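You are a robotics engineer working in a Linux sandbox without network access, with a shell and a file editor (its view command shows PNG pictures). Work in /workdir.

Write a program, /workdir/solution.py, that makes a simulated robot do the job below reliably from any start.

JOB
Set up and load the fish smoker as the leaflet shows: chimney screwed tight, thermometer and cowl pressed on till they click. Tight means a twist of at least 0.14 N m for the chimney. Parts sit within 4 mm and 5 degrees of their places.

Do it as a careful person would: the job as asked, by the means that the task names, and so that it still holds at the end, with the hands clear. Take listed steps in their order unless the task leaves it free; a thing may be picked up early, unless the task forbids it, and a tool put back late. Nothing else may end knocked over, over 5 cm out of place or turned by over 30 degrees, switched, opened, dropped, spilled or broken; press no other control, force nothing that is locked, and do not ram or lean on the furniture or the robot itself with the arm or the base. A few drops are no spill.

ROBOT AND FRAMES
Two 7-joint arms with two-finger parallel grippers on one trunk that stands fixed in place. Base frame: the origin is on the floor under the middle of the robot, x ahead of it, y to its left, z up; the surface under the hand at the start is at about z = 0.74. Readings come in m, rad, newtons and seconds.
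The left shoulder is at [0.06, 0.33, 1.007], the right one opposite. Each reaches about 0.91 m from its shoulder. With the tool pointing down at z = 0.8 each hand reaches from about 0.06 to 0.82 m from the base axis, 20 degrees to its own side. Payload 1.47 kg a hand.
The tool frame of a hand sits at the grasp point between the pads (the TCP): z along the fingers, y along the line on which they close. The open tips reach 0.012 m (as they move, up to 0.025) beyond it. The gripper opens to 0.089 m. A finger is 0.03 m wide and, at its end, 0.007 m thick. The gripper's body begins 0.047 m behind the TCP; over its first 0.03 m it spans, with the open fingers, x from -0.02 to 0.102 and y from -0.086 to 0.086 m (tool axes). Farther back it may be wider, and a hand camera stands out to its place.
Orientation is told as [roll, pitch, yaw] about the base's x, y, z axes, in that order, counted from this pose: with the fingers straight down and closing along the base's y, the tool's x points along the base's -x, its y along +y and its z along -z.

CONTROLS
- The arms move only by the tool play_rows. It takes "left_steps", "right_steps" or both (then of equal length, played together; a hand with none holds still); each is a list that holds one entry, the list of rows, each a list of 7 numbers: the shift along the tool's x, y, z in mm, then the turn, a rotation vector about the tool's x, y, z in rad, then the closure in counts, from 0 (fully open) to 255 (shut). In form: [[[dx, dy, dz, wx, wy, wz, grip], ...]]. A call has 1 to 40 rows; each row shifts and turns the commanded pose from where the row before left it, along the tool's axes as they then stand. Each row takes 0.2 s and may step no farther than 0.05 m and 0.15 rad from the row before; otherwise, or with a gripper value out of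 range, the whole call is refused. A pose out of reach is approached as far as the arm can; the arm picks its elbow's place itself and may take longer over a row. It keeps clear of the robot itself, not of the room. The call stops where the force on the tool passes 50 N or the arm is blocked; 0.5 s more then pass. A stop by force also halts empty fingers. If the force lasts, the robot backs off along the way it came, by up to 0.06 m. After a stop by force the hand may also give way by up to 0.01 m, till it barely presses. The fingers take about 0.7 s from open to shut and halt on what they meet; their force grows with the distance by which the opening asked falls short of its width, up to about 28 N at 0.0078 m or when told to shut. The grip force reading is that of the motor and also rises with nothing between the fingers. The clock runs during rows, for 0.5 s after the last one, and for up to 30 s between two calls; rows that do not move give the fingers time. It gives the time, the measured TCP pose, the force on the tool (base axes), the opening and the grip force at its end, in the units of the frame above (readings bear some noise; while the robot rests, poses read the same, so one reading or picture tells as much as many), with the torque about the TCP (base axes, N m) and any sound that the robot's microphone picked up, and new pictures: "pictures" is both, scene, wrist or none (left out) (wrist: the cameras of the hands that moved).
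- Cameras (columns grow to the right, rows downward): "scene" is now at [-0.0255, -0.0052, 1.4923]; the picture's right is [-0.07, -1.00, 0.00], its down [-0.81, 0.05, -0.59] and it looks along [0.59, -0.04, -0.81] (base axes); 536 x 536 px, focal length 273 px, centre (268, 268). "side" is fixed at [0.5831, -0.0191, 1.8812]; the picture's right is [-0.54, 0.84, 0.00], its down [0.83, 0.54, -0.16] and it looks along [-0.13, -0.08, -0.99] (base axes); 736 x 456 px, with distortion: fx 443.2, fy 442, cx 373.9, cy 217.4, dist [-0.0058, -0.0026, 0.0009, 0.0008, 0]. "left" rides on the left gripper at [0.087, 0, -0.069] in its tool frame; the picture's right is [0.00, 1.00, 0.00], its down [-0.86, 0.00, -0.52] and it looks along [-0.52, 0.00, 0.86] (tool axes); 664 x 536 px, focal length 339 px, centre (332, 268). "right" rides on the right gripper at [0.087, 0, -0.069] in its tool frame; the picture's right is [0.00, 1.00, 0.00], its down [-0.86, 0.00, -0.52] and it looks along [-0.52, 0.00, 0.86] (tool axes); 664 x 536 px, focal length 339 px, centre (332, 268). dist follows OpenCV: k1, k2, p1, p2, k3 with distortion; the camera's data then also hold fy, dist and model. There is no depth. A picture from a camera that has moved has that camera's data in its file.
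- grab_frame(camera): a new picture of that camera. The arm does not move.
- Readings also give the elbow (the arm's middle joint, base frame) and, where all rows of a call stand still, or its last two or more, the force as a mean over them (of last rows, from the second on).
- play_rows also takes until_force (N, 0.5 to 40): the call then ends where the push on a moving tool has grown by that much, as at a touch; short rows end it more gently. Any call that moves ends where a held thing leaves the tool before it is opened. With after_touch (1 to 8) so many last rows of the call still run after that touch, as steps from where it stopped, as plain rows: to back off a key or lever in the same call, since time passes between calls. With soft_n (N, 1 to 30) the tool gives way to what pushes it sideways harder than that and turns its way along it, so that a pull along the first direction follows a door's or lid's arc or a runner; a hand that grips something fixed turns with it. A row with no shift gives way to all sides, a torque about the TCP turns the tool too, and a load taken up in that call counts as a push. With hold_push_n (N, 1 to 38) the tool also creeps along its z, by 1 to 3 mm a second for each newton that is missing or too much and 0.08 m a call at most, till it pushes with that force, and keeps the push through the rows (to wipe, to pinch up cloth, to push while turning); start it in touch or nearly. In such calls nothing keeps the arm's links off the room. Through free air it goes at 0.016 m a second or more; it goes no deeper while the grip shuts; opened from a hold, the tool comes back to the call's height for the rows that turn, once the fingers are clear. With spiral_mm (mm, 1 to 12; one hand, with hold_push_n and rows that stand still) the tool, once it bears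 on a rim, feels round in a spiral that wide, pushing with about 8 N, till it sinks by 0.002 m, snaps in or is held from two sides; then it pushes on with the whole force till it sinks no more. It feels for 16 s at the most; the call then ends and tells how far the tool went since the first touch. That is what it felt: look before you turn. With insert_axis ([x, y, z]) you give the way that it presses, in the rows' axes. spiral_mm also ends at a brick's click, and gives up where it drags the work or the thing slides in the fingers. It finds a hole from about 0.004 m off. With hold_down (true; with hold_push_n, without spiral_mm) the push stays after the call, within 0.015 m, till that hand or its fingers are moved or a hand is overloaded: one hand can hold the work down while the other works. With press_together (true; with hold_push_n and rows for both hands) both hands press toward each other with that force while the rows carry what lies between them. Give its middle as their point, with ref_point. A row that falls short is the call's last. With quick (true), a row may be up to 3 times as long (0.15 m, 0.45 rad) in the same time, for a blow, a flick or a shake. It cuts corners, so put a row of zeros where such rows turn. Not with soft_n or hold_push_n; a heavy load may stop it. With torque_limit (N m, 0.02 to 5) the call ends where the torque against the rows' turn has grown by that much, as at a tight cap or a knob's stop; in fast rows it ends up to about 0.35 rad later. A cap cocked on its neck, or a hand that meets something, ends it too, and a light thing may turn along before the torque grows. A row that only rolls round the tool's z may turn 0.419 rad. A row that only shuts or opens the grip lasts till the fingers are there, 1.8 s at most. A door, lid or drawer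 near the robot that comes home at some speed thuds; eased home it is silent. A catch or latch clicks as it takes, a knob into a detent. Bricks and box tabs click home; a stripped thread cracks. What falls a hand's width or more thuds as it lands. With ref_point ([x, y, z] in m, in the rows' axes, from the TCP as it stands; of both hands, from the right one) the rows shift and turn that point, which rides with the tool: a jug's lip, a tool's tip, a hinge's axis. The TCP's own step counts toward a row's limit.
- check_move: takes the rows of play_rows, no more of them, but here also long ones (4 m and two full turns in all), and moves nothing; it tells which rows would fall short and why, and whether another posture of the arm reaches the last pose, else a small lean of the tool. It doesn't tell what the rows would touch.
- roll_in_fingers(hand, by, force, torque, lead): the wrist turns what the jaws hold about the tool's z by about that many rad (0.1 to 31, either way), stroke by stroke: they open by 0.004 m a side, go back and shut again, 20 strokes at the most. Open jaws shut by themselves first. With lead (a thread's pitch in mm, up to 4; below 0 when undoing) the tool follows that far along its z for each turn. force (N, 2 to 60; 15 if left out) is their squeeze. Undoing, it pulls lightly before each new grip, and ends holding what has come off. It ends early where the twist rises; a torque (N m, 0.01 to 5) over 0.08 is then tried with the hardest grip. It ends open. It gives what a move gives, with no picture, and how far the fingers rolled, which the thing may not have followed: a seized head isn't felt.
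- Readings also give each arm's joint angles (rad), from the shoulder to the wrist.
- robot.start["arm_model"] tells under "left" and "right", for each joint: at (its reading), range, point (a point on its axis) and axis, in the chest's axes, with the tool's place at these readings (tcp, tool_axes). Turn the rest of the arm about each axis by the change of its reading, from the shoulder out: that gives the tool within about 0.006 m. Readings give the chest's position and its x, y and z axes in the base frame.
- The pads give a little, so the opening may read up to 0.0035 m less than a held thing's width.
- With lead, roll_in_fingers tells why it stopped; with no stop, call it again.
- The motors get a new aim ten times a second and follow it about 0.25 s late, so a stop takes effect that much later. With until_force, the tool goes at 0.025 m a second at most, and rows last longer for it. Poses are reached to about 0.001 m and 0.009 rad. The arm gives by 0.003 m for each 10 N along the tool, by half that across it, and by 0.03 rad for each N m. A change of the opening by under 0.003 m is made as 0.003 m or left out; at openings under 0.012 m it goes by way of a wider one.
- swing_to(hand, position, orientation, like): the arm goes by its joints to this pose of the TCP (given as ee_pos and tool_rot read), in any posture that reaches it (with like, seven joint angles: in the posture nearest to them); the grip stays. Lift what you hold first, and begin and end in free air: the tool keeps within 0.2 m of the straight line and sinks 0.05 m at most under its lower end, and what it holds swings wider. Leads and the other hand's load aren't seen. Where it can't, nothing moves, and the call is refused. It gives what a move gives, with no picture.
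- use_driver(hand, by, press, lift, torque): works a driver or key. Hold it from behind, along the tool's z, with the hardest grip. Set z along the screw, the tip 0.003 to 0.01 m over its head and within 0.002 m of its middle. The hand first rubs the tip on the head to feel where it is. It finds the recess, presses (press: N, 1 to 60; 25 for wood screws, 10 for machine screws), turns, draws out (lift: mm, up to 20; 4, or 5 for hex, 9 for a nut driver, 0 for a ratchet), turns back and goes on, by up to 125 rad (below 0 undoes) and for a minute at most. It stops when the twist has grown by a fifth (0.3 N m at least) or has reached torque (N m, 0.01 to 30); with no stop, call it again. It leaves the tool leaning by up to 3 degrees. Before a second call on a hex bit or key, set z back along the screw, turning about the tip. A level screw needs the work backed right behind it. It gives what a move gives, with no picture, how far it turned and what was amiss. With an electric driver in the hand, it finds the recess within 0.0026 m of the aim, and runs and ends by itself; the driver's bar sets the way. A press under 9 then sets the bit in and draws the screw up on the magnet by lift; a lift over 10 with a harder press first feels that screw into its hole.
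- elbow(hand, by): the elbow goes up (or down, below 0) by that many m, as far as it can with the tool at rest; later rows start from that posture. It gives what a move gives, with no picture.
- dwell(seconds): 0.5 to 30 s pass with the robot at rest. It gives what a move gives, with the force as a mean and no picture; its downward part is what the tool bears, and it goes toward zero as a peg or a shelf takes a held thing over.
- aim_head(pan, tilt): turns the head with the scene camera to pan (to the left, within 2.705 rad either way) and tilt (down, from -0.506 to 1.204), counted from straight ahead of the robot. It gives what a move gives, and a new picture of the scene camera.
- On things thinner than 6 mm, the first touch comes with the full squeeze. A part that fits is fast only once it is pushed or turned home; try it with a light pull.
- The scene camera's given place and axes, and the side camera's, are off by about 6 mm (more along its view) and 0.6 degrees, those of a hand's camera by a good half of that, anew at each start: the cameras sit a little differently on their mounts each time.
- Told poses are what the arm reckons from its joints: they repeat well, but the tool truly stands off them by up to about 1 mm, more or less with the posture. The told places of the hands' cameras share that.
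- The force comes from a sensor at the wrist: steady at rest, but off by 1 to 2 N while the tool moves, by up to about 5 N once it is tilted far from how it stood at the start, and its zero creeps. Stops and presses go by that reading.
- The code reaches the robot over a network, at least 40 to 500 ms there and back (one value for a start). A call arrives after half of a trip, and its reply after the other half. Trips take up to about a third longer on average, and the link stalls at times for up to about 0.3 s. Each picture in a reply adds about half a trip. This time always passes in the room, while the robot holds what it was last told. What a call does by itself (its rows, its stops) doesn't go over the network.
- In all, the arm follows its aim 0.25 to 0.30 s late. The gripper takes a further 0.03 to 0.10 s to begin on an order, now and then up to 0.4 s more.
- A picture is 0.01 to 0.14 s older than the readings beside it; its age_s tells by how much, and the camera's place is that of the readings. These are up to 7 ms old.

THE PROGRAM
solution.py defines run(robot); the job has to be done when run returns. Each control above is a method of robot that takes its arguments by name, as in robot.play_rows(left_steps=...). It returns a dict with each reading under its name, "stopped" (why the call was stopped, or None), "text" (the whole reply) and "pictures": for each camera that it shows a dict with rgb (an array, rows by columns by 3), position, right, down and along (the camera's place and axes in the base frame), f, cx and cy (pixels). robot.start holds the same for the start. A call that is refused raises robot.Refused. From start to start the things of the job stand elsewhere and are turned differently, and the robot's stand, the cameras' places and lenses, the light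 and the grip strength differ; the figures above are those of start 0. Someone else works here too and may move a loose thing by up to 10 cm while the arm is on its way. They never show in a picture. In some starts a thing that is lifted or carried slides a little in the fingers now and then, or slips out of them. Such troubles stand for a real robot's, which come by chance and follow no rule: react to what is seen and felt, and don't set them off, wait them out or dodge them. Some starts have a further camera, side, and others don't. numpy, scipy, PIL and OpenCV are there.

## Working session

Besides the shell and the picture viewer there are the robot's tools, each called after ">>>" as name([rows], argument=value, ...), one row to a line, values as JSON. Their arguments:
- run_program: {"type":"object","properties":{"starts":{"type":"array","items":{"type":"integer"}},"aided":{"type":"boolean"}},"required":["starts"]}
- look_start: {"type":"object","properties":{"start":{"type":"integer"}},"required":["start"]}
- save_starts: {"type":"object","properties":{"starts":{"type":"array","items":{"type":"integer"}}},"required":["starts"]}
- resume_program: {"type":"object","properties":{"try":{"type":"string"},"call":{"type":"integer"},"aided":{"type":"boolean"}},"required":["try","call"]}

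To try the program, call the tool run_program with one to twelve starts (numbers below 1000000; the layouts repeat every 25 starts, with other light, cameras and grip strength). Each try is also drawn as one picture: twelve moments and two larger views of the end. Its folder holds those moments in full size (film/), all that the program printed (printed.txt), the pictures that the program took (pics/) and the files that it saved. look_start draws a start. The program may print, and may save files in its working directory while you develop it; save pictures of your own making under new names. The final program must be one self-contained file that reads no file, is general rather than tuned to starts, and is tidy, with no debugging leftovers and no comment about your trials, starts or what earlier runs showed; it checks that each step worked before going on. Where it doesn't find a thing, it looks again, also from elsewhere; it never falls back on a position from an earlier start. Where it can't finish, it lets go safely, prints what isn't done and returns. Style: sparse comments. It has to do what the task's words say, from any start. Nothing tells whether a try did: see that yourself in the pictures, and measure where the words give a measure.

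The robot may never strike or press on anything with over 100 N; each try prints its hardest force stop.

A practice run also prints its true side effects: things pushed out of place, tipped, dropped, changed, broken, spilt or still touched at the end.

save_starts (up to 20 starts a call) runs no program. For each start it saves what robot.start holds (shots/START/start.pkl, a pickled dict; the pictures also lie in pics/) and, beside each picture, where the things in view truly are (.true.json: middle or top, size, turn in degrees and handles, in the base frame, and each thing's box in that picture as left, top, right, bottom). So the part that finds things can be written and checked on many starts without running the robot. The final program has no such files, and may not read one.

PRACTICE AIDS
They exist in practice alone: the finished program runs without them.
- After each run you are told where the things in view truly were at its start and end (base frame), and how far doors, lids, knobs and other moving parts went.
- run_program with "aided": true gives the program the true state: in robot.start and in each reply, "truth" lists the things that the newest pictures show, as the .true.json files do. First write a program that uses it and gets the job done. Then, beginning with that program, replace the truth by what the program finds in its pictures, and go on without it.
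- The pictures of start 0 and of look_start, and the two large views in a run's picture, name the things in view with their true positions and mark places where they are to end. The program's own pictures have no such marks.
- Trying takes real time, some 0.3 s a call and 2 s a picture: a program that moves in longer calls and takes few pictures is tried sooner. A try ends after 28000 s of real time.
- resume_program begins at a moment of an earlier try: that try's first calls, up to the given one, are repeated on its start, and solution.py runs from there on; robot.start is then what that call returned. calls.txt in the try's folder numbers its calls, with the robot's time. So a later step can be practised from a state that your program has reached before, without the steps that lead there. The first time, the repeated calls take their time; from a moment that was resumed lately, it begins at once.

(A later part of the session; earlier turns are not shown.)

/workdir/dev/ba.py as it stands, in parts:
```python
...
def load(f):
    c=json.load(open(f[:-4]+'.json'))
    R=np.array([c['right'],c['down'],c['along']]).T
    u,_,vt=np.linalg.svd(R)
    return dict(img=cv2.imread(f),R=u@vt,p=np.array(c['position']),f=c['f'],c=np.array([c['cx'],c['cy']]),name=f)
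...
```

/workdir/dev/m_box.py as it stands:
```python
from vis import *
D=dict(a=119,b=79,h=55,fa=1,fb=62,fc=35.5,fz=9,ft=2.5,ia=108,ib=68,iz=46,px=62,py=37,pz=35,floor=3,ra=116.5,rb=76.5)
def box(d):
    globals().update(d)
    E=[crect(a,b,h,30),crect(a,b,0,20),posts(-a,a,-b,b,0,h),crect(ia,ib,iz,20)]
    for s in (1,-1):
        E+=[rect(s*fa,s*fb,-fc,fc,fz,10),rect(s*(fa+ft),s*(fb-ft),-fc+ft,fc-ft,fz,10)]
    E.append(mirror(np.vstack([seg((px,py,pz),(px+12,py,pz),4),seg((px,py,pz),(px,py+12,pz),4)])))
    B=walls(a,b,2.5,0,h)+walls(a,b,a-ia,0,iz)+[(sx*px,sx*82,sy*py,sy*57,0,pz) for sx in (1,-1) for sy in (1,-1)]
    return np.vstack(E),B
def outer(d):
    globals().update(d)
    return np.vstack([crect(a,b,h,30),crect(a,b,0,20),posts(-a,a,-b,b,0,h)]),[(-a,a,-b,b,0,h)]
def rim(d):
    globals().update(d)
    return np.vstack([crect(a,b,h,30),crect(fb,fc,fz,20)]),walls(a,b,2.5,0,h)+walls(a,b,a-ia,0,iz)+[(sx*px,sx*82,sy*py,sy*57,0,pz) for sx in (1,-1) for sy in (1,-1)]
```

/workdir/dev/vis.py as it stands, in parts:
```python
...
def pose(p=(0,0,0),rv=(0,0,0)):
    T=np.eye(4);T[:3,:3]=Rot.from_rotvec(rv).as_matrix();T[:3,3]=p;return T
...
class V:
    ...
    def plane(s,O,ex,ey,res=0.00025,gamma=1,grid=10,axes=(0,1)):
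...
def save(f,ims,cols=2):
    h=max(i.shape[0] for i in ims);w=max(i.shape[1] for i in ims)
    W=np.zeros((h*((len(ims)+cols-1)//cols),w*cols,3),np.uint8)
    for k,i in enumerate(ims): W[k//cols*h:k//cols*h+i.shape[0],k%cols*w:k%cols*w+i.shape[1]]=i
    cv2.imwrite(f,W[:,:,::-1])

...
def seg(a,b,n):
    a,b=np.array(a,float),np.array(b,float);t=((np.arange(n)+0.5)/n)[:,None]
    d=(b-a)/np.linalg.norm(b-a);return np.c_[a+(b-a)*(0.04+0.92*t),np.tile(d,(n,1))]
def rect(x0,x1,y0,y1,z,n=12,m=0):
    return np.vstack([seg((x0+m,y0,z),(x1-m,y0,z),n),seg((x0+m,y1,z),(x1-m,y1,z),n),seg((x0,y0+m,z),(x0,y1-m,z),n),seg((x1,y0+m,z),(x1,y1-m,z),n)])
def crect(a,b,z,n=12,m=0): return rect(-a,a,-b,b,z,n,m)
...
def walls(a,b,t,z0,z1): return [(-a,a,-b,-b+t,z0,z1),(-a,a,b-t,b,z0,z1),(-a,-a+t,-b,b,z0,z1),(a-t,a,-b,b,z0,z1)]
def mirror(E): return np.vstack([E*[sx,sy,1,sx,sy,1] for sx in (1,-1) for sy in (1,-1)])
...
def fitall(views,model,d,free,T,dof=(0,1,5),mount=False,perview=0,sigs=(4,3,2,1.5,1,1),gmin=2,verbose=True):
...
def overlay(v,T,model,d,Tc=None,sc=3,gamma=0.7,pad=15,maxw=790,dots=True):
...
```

View /workdir/pics/a.png

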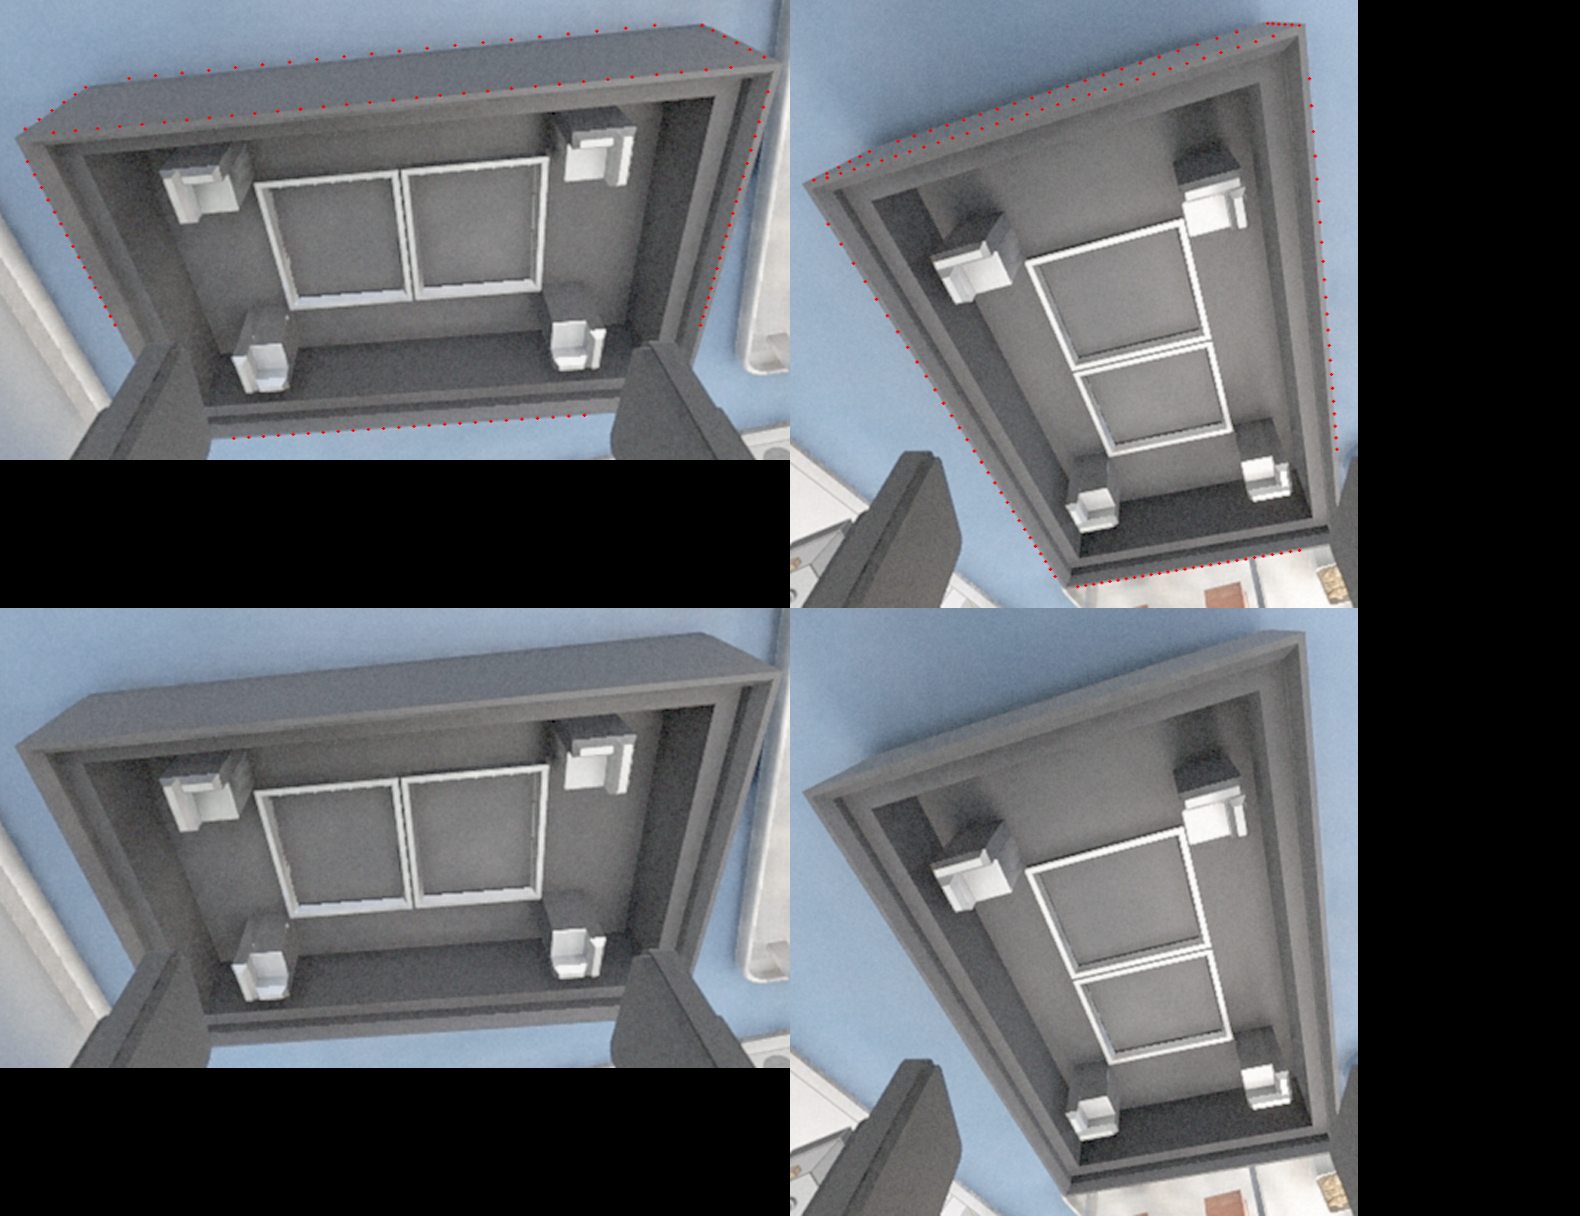

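```bash
cd /workdir; python3 - <<'E'
import sys; sys.path.insert(0,'dev')
from m_box import *
log=pickle.load(open('runs/009_start23/survey23.pkl','rb'))
S=np.array([l[4]['rgb'] for l in log if l[1]=='right']).astype(np.float32)
m=S.mean(0)
im=(255*(m/255)**0.5).astype(np.uint8)
def crop(im,x0,x1,y0,y1,sc):
    o=cv2.resize(im[y0:y1,x0:x1],None,fx=sc,fy=sc,interpolation=cv2.INTER_CUBIC)
    for x in range(x0,x1,20):
        cv2.line(o,(int((x-x0+.5)*sc),0),(int((x-x0+.5)*sc),8),(255,0,0));cv2.putText(o,str(x),(int((x-x0)*sc),20),0,0.4,(255,0,0))
    for y in range(y0,y1,20):
        cv2.line(o,(0,int((y-y0+.5)*sc)),(8,int((y-y0+.5)*sc)),(255,0,0));cv2.putText(o,str(y),(10,int((y-y0+.5)*sc)+4),0,0.4,(255,0,0))
    return o
save('pics/a.png',[crop(im,0,260,300,536,3),crop(im,404,664,300,536,3)])
E
```

```text
(no output)
```

View /workdir/pics/a.png

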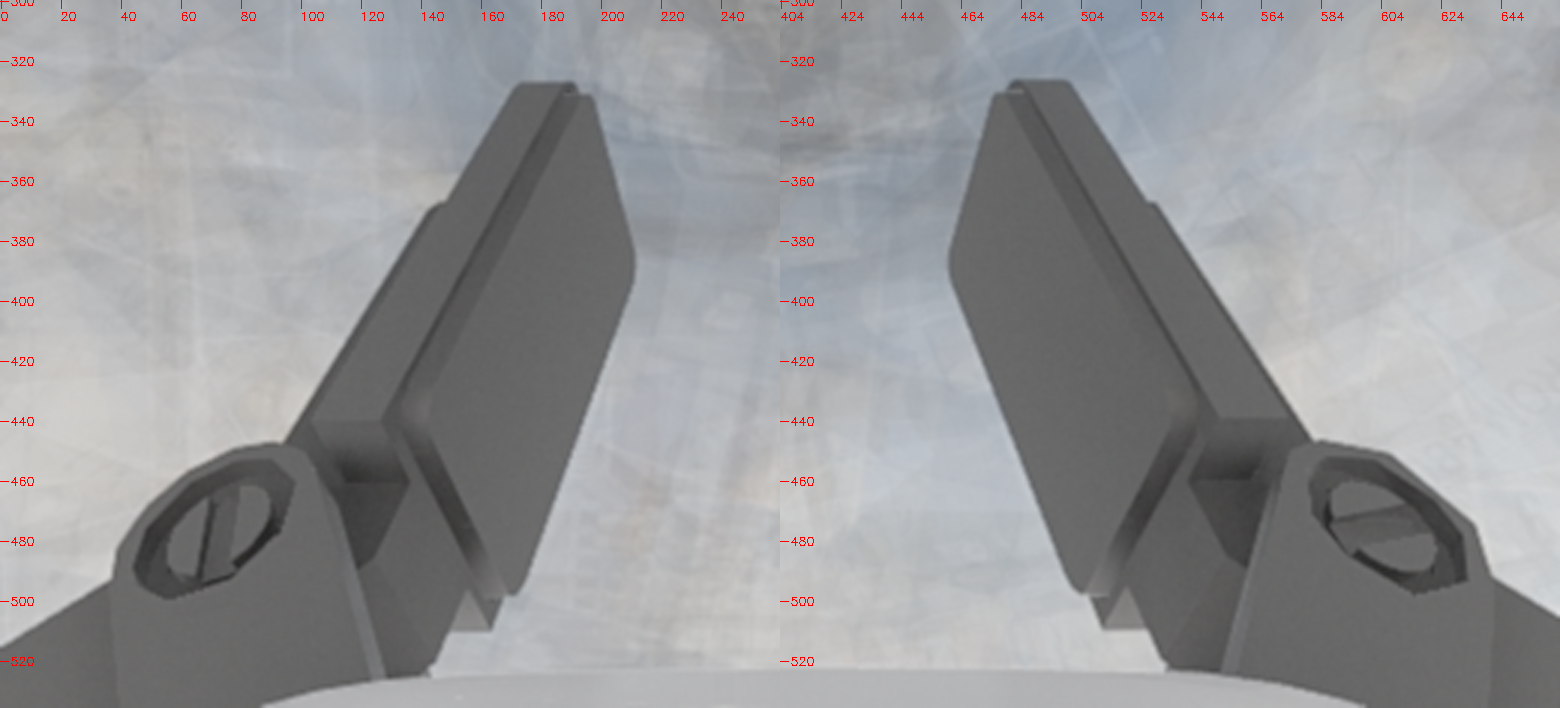

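```bash
cd /workdir; python3 - <<'E'
import sys; sys.path.insert(0,'dev')
from m_box import *
log=pickle.load(open('runs/009_start23/survey23.pkl','rb'))
C=np.load('dev/C23r.npy')
vs=[V(l[4],C) for l in log if l[0]=='box']
T=pose([0.5002,-0.09045,0.7407],np.radians([0.1,0.11,0]))
T[:3,:3]=Rot.from_euler('xyz',[0.102,0.111,-94.6],degrees=True).as_matrix()
D.update(fb=62.5,fc=36,b=79.5,iz=44,px=62.5,py=36.5)
def box2(d):
    globals().update(d)
    E=[crect(a,b,h,30),crect(ia,ib,iz,20),crect(ia,ib,floor,20),crect(ra,rb,iz,20)]
    for s in (1,-1):
        E+=[rect(s*fa,s*fb,-fc,fc,fz,10),rect(s*(fa+ft),s*(fb-ft),-fc+ft,fc-ft,fz,10)]
    E.append(mirror(np.vstack([seg((px,py,pz),(px+12,py,pz),4),seg((px,py,pz),(px,py+12,pz),4)])))
    B=walls(a,b,2.5,0,h)+walls(a,b,a-ia,0,iz)+[(sx*px,sx*82,sy*py,sy*57,0,pz) for sx in (1,-1) for sy in (1,-1)]
    return np.vstack(E),B
D.update(ra=114.5,rb=74.5,floor=6)
T,d,Ts,C2=fitall(vs,box2,D,['b','fa','fb','fc','fz','ft','ia','ib','iz','px','py','pz','floor','ra','rb'],T,dof=(),sigs=(3,2,2,1.5,1,1),gmin=1.5)
ims=[overlay(vs[k],T,box2,d,Ts[k],gamma=0.5) for k in (0,3)]
ims.append(vs[4].plane(T@pose([0,-0.0765,0],[np.pi/2,0,0])@pose(rv=[0,0,0]),(-0.125,-0.03),(0.0,0.07),res=0.00012,gamma=0.5,grid=5))
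ims.append(vs[0].plane(T@pose([0,0,0.043]),(0.04,0.125),(0.02,0.085),res=0.00011,gamma=0.6,grid=5))
save('pics/a.png',ims)
E
```

```text
pose [500.2  -90.45 740.7 ] [  0.102   0.111 -94.6  ] med 0.284 4306 {'b': 79.64, 'fa': -0.02, 'fb': 61.55, 'fc': 35.77, 'fz': 11.05, 'ft': 2.22, 'ia': 108.65, 'ib': 67.42, 'iz': 44.99, 'px': 61.25, 'py': 36.16, 'pz': 37.59, 'floor': 9.01, 'ra': 116.07, 'rb': 74.62}
```

View /workdir/pics/a.png

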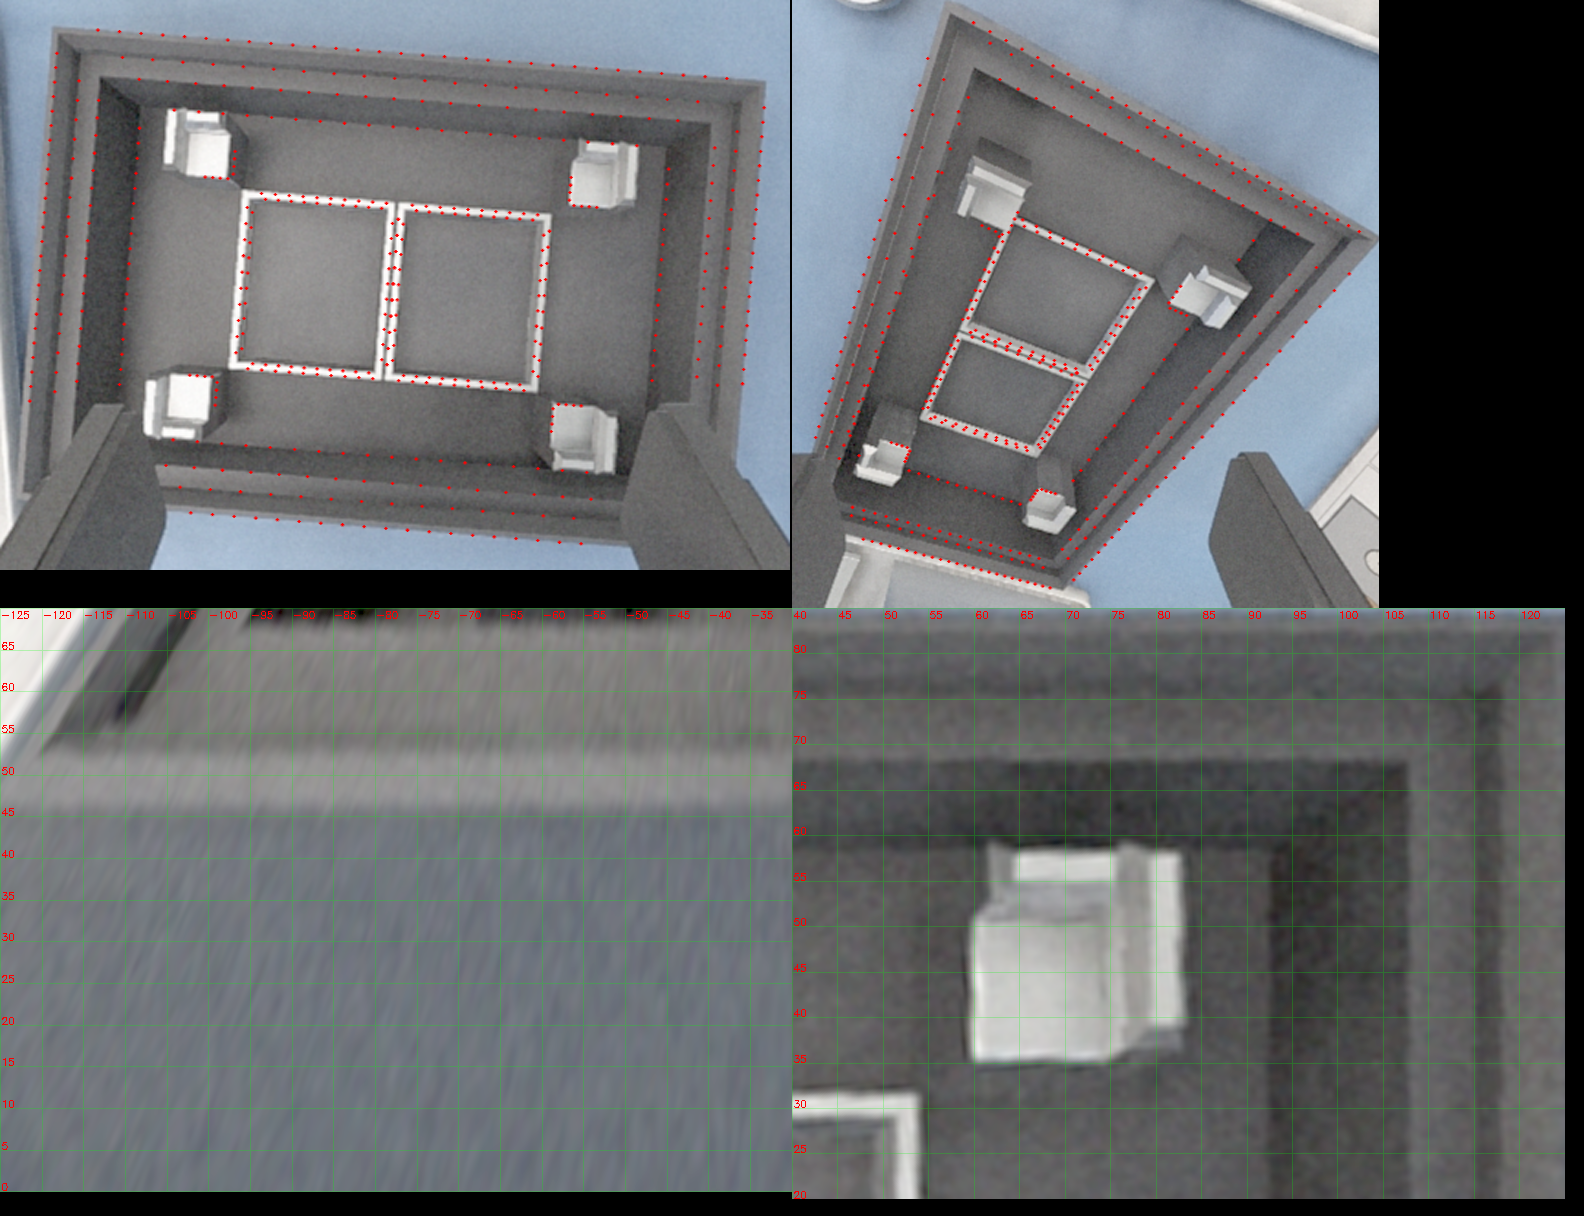

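```bash
cd /workdir; cat > dev/m_fin.py <<'E'
import vis
from vis import *
NOM=np.eye(4);NOM[:3,:3]=np.array([[0,1,0],[-0.8562,0,-0.5166],[-0.5166,0,0.8562]]).T;NOM[:3,3]=[0.0867,0,-0.0694]
u,_,vt=np.linalg.svd(NOM[:3,:3]);NOM[:3,:3]=u@vt
def fview(rgb,C=np.eye(4)):
    T=NOM
    return V(dict(right=T[:3,0],down=T[:3,1],along=T[:3,2],position=T[:3,3],f=339.3,cx=332,cy=268,rgb=rgb),C)
def back(v,uv,ax,val):
    d=v.T[:3,:3]@np.r_[(np.array(uv)-v.c)/v.f,1];o=v.T[:3,3]*1000
    return o+d*(val-o[ax])/d[ax]
E
python3 - <<'E'
import sys; sys.path.insert(0,'dev')
from m_fin import *
log=pickle.load(open('runs/009_start23/survey23.pkl','rb'))
S=np.array([l[4]['rgb'] for l in log if l[1]=='right']).astype(np.float32)
v=fview(S.mean(0),np.load('dev/C23r.npy'))
print(log[0][3])
for nm,a,b in (('pad tip near',(197,332),(475,331)),('pad tip mid',(209,377),(462,377)),('pad far top',(209,398),(462,398)),('pad far low',(175,492),(499,492)),('tip outer',(172,327.5),(500,326.5)),('tip inner',(190,327.5),(482,326.5)),('step',(148,366),(527,366)),('step2',(142,370),(531,370)),('low',(96,444),(579,444)),('base',(163,510),(512,510))):
    print(nm,'y=44.4',back(v,a,1,-44.4),back(v,b,1,44.4),' x=15',back(v,a,0,15),back(v,b,0,15))
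E
```

```text
88.9
pad tip near y=44.4 [ 13.879 -44.4     8.68 ] [14.002 44.4    8.712]  x=15 [ 15.    -43.745   7.42 ] [15.    43.774  7.589]
pad tip mid y=44.4 [ -6.791 -44.4     8.588] [-7.193 44.4    8.661]  x=15 [ 15.    -34.47  -10.493] [ 15.     33.596 -10.707]
pad far top y=44.4 [-13.067 -44.4     4.776] [-13.557  44.4     4.89 ]  x=15 [ 15.    -32.411 -17.195] [ 15.     31.375 -17.389]
pad far low y=44.4 [-13.213 -44.4   -25.591] [-13.543  44.4   -25.675]  x=15 [ 15.    -32.366 -39.114] [ 15.     31.38  -39.287]
tip outer y=44.4 [ 26.44  -44.4    -3.622] [25.89  44.4   -2.884]  x=15 [ 15.    -52.463   9.575] [15.    52.562  9.697]
tip inner y=44.4 [ 18.684 -44.4     5.306] [18.578 44.4    5.582]  x=15 [ 15.    -46.703   9.555] [15.    46.796  9.716]
step y=44.4 [ 26.714 -44.4   -17.452] [ 26.364  44.4   -17.41 ]  x=15 [ 15.    -52.694  -6.556] [15.    52.983 -6.893]
step2 y=44.4 [ 27.86  -44.4   -19.701] [ 26.789  44.4   -19.011]  x=15 [ 15.    -53.681  -7.996] [15.    53.367 -8.335]
low y=44.4 [ 27.957 -44.4   -37.202] [ 26.678  44.4   -36.67 ]  x=15 [ 15.    -53.766 -29.215] [ 15.     53.266 -29.522]
base y=44.4 [ -9.96  -44.4   -31.375] [-10.24   44.4   -31.492]  x=15 [ 15.    -33.397 -42.254] [ 15.     32.496 -42.431]
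```

```bash
cd /workdir && ls -la . src dev runs pics | head -150
```

```text
.:
total 52
drwxr-xr-x  8 agent agent 4096 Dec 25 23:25 .
drwxr-xr-x 22 root  root  4096 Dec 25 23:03 ..
drwxr-xr-x  2 agent agent 4096 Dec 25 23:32 dev
drwxr-xr-x  2 agent agent 4096 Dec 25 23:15 pics
drwxr-xr-x  9 agent agent 4096 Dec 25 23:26 runs
drwxr-xr-x 30 agent agent 4096 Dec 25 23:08 shots
-rw-r--r--  1 agent agent  275 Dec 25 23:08 show.py
-rw-r--r--  1 agent agent 8710 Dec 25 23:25 solution.py
drwxr-xr-x  2 agent agent 4096 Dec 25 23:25 src
drwxr-xr-x  3 agent agent 4096 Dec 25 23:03 start0

dev:
total 60
drwxr-xr-x 2 agent agent 4096 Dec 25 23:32 .
drwxr-xr-x 8 agent agent 4096 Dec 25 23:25 ..
-rw-r--r-- 1 agent agent  256 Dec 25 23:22 C10r.npy
-rw-r--r-- 1 agent agent  256 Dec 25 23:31 C23l.npy
-rw-r--r-- 1 agent agent  256 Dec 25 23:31 C23r.npy
-rw-r--r-- 1 agent agent 2507 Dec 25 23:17 ba.py
-rw-r--r-- 1 agent agent 1612 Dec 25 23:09 base.py
-rw-r--r-- 1 agent agent 4676 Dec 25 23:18 cal10r.pkl
-rw-r--r-- 1 agent agent  932 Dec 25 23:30 m_box.py
-rw-r--r-- 1 agent agent  463 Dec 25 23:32 m_fin.py
-rw-r--r-- 1 agent agent  602 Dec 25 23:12 mont.py
-rw-r--r-- 1 agent agent 1398 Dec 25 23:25 survey.py
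-rw-r--r-- 1 agent agent 7882 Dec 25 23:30 vis.py

pics:
total 14624
drwxr-xr-x 2 agent agent    4096 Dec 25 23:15 .
drwxr-xr-x 8 agent agent    4096 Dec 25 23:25 ..
-rw-r--r-- 1 agent agent 2088485 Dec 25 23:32 a.png
-rw-r--r-- 1 agent agent 2764057 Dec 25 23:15 b.png
-rw-r--r-- 1 agent agent 2690592 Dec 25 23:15 c.png
-rw-r--r-- 1 agent agent 2929453 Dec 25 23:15 d.png
-rw-r--r-- 1 agent agent 2184719 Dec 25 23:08 m0.png
-rw-r--r-- 1 agent agent 2299854 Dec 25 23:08 m1.png

runs:
total 36
drwxr-xr-x 9 agent agent 4096 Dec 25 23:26 .
drwxr-xr-x 8 agent agent 4096 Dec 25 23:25 ..
drwxr-xr-x 3 agent agent 4096 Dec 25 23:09 003_start10
drwxr-xr-x 4 agent agent 4096 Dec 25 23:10 004_start10
drwxr-xr-x 4 agent agent 4096 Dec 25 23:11 005_start23
drwxr-xr-x 4 agent agent 4096 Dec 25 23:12 006_start23
drwxr-xr-x 4 agent agent 4096 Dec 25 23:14 007_start10
drwxr-xr-x 4 agent agent 4096 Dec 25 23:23 008_start10
drwxr-xr-x 4 agent agent 4096 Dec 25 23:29 009_start23

src:
total 20
drwxr-xr-x 2 agent agent 4096 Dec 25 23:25 .
drwxr-xr-x 8 agent agent 4096 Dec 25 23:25 ..
-rw-r--r-- 1 agent agent 1883 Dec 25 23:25 00_head.py
-rw-r--r-- 1 agent agent 4409 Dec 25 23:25 10_arm.py
```

```bash
cd /workdir && cat src/00_head.py src/10_arm.py dev/survey.py
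```

```text
"""Sets up and loads the fish smoker. Lengths are in mm, poses are 4 x 4 matrices in the base frame."""
import itertools

import cv2
import numpy as np
from numpy.linalg import inv, norm
from scipy.spatial.transform import Rotation

X, Y, Z = np.eye(3)
DOWN = np.diag([-1.0, 1.0, -1.0])
TABLE = 740.0
rad = np.radians


class Trouble(Exception):
    """A step did not work and may be tried again."""


# ---------------------------------------------------------------- poses

def pose(p=(0, 0, 0), turn=(0, 0, 0)):
    T = np.eye(4)
    T[:3, :3] = turn if np.ndim(turn) == 2 else Rotation.from_rotvec(turn).as_matrix()
    T[:3, 3] = p
    return T


def flat(x, y, z, yaw=0.0):
    return pose((x, y, z), Z * yaw)


def apply(T, points):
    return np.asarray(points, float) @ T[:3, :3].T + T[:3, 3]


def shifted(T, by):
    return pose(by) @ T


def rotvec(R):
    return Rotation.from_matrix(R[..., :3, :3]).as_rotvec()


def unit(v):
    return np.asarray(v, float) / (norm(v, axis=-1, keepdims=True) + 1e-12)


def angle(a, b):
    return float(np.arccos(np.clip(unit(a) @ unit(b), -1, 1)))


def wrap(a):
    return (a + np.pi) % (2 * np.pi) - np.pi


def yaw_of(T):
    return float(np.arctan2(T[1, 0], T[0, 0]))


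def frame(p, z, y):
    """Pose at p with the given z axis and a y axis as near to y as can be."""
    z = unit(z)
    x = unit(np.cross(y, z))
    return pose(p, np.array([x, np.cross(z, x), z]).T)


def along(p, z):
    return frame(p, z, Y if abs(unit(z)[1]) < 0.9 else X)


def tool(p, yaw, lean=0.0):
    """Tool pose with the camera on the side that yaw points to; lean > 0 points the fingers that way."""
    return flat(*p, yaw + np.pi) @ pose(turn=Y * lean) @ pose(turn=DOWN)


def tip_reach(opening):
    """How far the finger tips stand beyond the TCP; they swing on 55 mm links."""
    return np.sqrt(55.0 ** 2 - (opening / 2 - 9.0) ** 2) - 30.0


# ---------------------------------------------------------------- arms

class Chain:
    """Kinematics of one arm, for many poses at a time."""
    HOME = np.array([0, -0.2, 0, 2.0, 0, 1.3, 0])

    def __init__(self, model, chest):
        self.at = np.array(model["at"])
        self.limits = np.array(model["range"])
        self.axes = unit(np.array(model["axis"]) @ chest[:3, :3].T)
        self.points = apply(chest, np.array(model["point"]) * 1000)
        self.tcp = chest @ frame(np.array(model["tcp"]) * 1000, model["tool_axes"][2], model["tool_axes"][1])
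        self.shoulder = self.points[0]

    def forward(self, q):
        R, t = np.tile(np.eye(3), (len(q), 1, 1)), np.zeros((len(q), 3))
        axes, points = [], []
        for a, p, d in zip(self.axes, self.points, (q - self.at).T):
            axes.append(R @ a)
            points.append(R @ p + t)
            K = np.cross(np.eye(3), a)
            R = R @ (np.eye(3) + np.sin(d)[:, None, None] * K + (1 - np.cos(d))[:, None, None] * (K @ K))
            t = points[-1] - R @ p
        return R @ self.tcp[:3, :3], R @ self.tcp[:3, 3] + t, np.stack(axes, 1), np.stack(points, 1)

    def solve(self, poses):
        """Joint angles with the elbow up, and a cost that is infinite out of reach."""
        poses = np.array(poses).reshape(-1, 4, 4)
        q = np.tile(self.HOME, (len(poses), 1))
        out = poses[:, :3, 3] - 250 * poses[:, :3, 2] - self.shoulder
        q[:, 0] = np.arctan2(out[:, 1], out[:, 0]) * self.axes[0, 2]
        R = self.forward(q)[0]
        twist = Rotation.from_matrix(R.transpose(0, 2, 1) @ poses[:, :3, :3]).as_quat()
        q[:, 6] = wrap(2 * np.arctan2(twist[:, 2], twist[:, 3])) * np.sign(self.axes[6] @ self.tcp[:3, 2])
        free = [0, 1, 3, 4, 5, 6]
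        for _ in range(30):
            R, p, axes, points = self.forward(q)
            miss = np.c_[(poses[:, :3, 3] - p) / 300, rotvec(poses[:, :3, :3] @ R.transpose(0, 2, 1))]
            J = np.concatenate([np.cross(axes, p[:, None] - points) / 300, axes], 2)[:, free]
            step = np.linalg.solve(J @ J.transpose(0, 2, 1) + 1e-3 * np.eye(6), J @ miss[..., None])[..., 0]
            q[:, free] += step * np.minimum(1, 0.4 / (norm(step, axis=1, keepdims=True) + 1e-9))
            q[:, 3] = np.maximum(q[:, 3], 0.5)
        q[:, 6] = wrap(q[:, 6])
        room = np.minimum(q - self.limits[:, 0], self.limits[:, 1] - q).min(1)
        cost = (3 * np.maximum(1.15 - q[:, 3], 0) + 3 * np.maximum(0.8 - room, 0)
                + 3 * np.maximum(0.55 - q[:, 5], 0) + 0.5 * np.maximum(np.abs(q[:, 4]) - 0.9, 0))
        bad = (norm(miss, axis=1) > 0.003) | (q[:, 3] < 0.68) | (room < 0.25) | (q[:, 5] < 0.2)
        return q, np.where(bad, np.inf, cost)


class Hand:
    def __init__(self, rig, name, model, chest):
        self.rig, self.robot, self.name = rig, rig.robot, name
        self.chain = Chain(model, chest)
        self.side = 1 if name == "left" else -1
        self.grip = 0

    def read(self, what):
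        return np.array(self.rig.state[f"{self.name}_{what}"])

    @property
    def pose(self):
        return pose(self.read("ee_pos") * 1000, Rotation.from_euler("xyz", self.read("tool_rot")).as_matrix() @ DOWN)

    @property
    def opening(self):
        return float(self.read("opening")) * 1000

    def rows(self, goals, step=40.0, spin=0.14):
        rows, T = [], self.pose
        for goal in goals:
            way, turn = goal[:3, 3] - T[:3, 3], rotvec(inv(T) @ goal)
            n = int(max(1, np.ceil(norm(way) / step), np.ceil(norm(turn) / spin)))
            for i in range(n):
                R = (T @ pose(turn=turn * i / n))[:3, :3]
                rows.append([*map(float, R.T @ way / n), *map(float, turn / n), self.grip])
            T = goal
        return rows

    def still(self, n):
        return [[0, 0, 0, 0, 0, 0, self.grip] for _ in range(n)]

    def play(self, rows, **how):
        for i in range(0, len(rows), 40):
            state = self.rig.note(self.robot.play_rows(**{self.name + "_steps": [rows[i:i + 40]]}, **how))
            if state["stopped"]:
                return state["stopped"]

    def swing(self, T):
        q, cost = self.chain.solve(T)
        self.rig.note(self.robot.swing_to(
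            hand=self.name, position=(T[:3, 3] / 1000).tolist(), like=q[0].tolist(),
            orientation=Rotation.from_matrix(T[:3, :3] @ DOWN).as_euler("xyz").tolist()))

import pickle
class Rig:
    def __init__(s,robot):
        s.robot=robot;s.state=robot.start
        chest=pose(np.array(s.state['chest position'])*1000,np.array(s.state['chest axes']).T)
        s.left,s.right=[Hand(s,n,s.state['arm_model'][n],chest) for n in ('left','right')]
        s.log=[]
    def note(s,r):
        s.state=r;return r
    def shot(s,h,tag,T=None):
        h.play((h.rows([T]) if T is not None else [])+h.still(4),pictures='none')
        r=s.robot.grab_frame(camera=h.name)
        s.log.append((tag,h.name,h.pose,h.opening,r['pictures'][h.name],s.left.pose,s.right.pose))
    def look(s,h,tag,c,d,yaw,tilt,up=60):
        T=tool((0,0,0),rad(yaw),0.543-rad(tilt))
        T[:3,3]=np.array(c)-T[:3,:3]@(np.array([-0.517,0,0.856])*d+[87,0,-69])
        q,cost=h.chain.solve(T)
        if not np.isfinite(cost[0]): print('skip',tag,yaw,tilt);return
        if np.abs(q[0]-h.read('joint angles')).max()>0.9:
            h.play(h.rows([shifted(h.pose,Z*max(0,980-h.pose[2,3]))]))
            U=shifted(T,Z*max(0,980-T[2,3]))
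            try: h.swing(U)
            except s.robot.Refused as e: print('refused',tag,yaw,tilt,e);return
        s.shot(h,tag,T)
        print(tag,yaw,tilt,np.round(q[0],2),h.read('joint angles'),s.state['stopped'])
    def park(s,h):
        h.play(h.rows([shifted(h.pose,Z*max(0,1030-h.pose[2,3]))]))
        h.swing(tool((330,h.side*450,1080),0))
```

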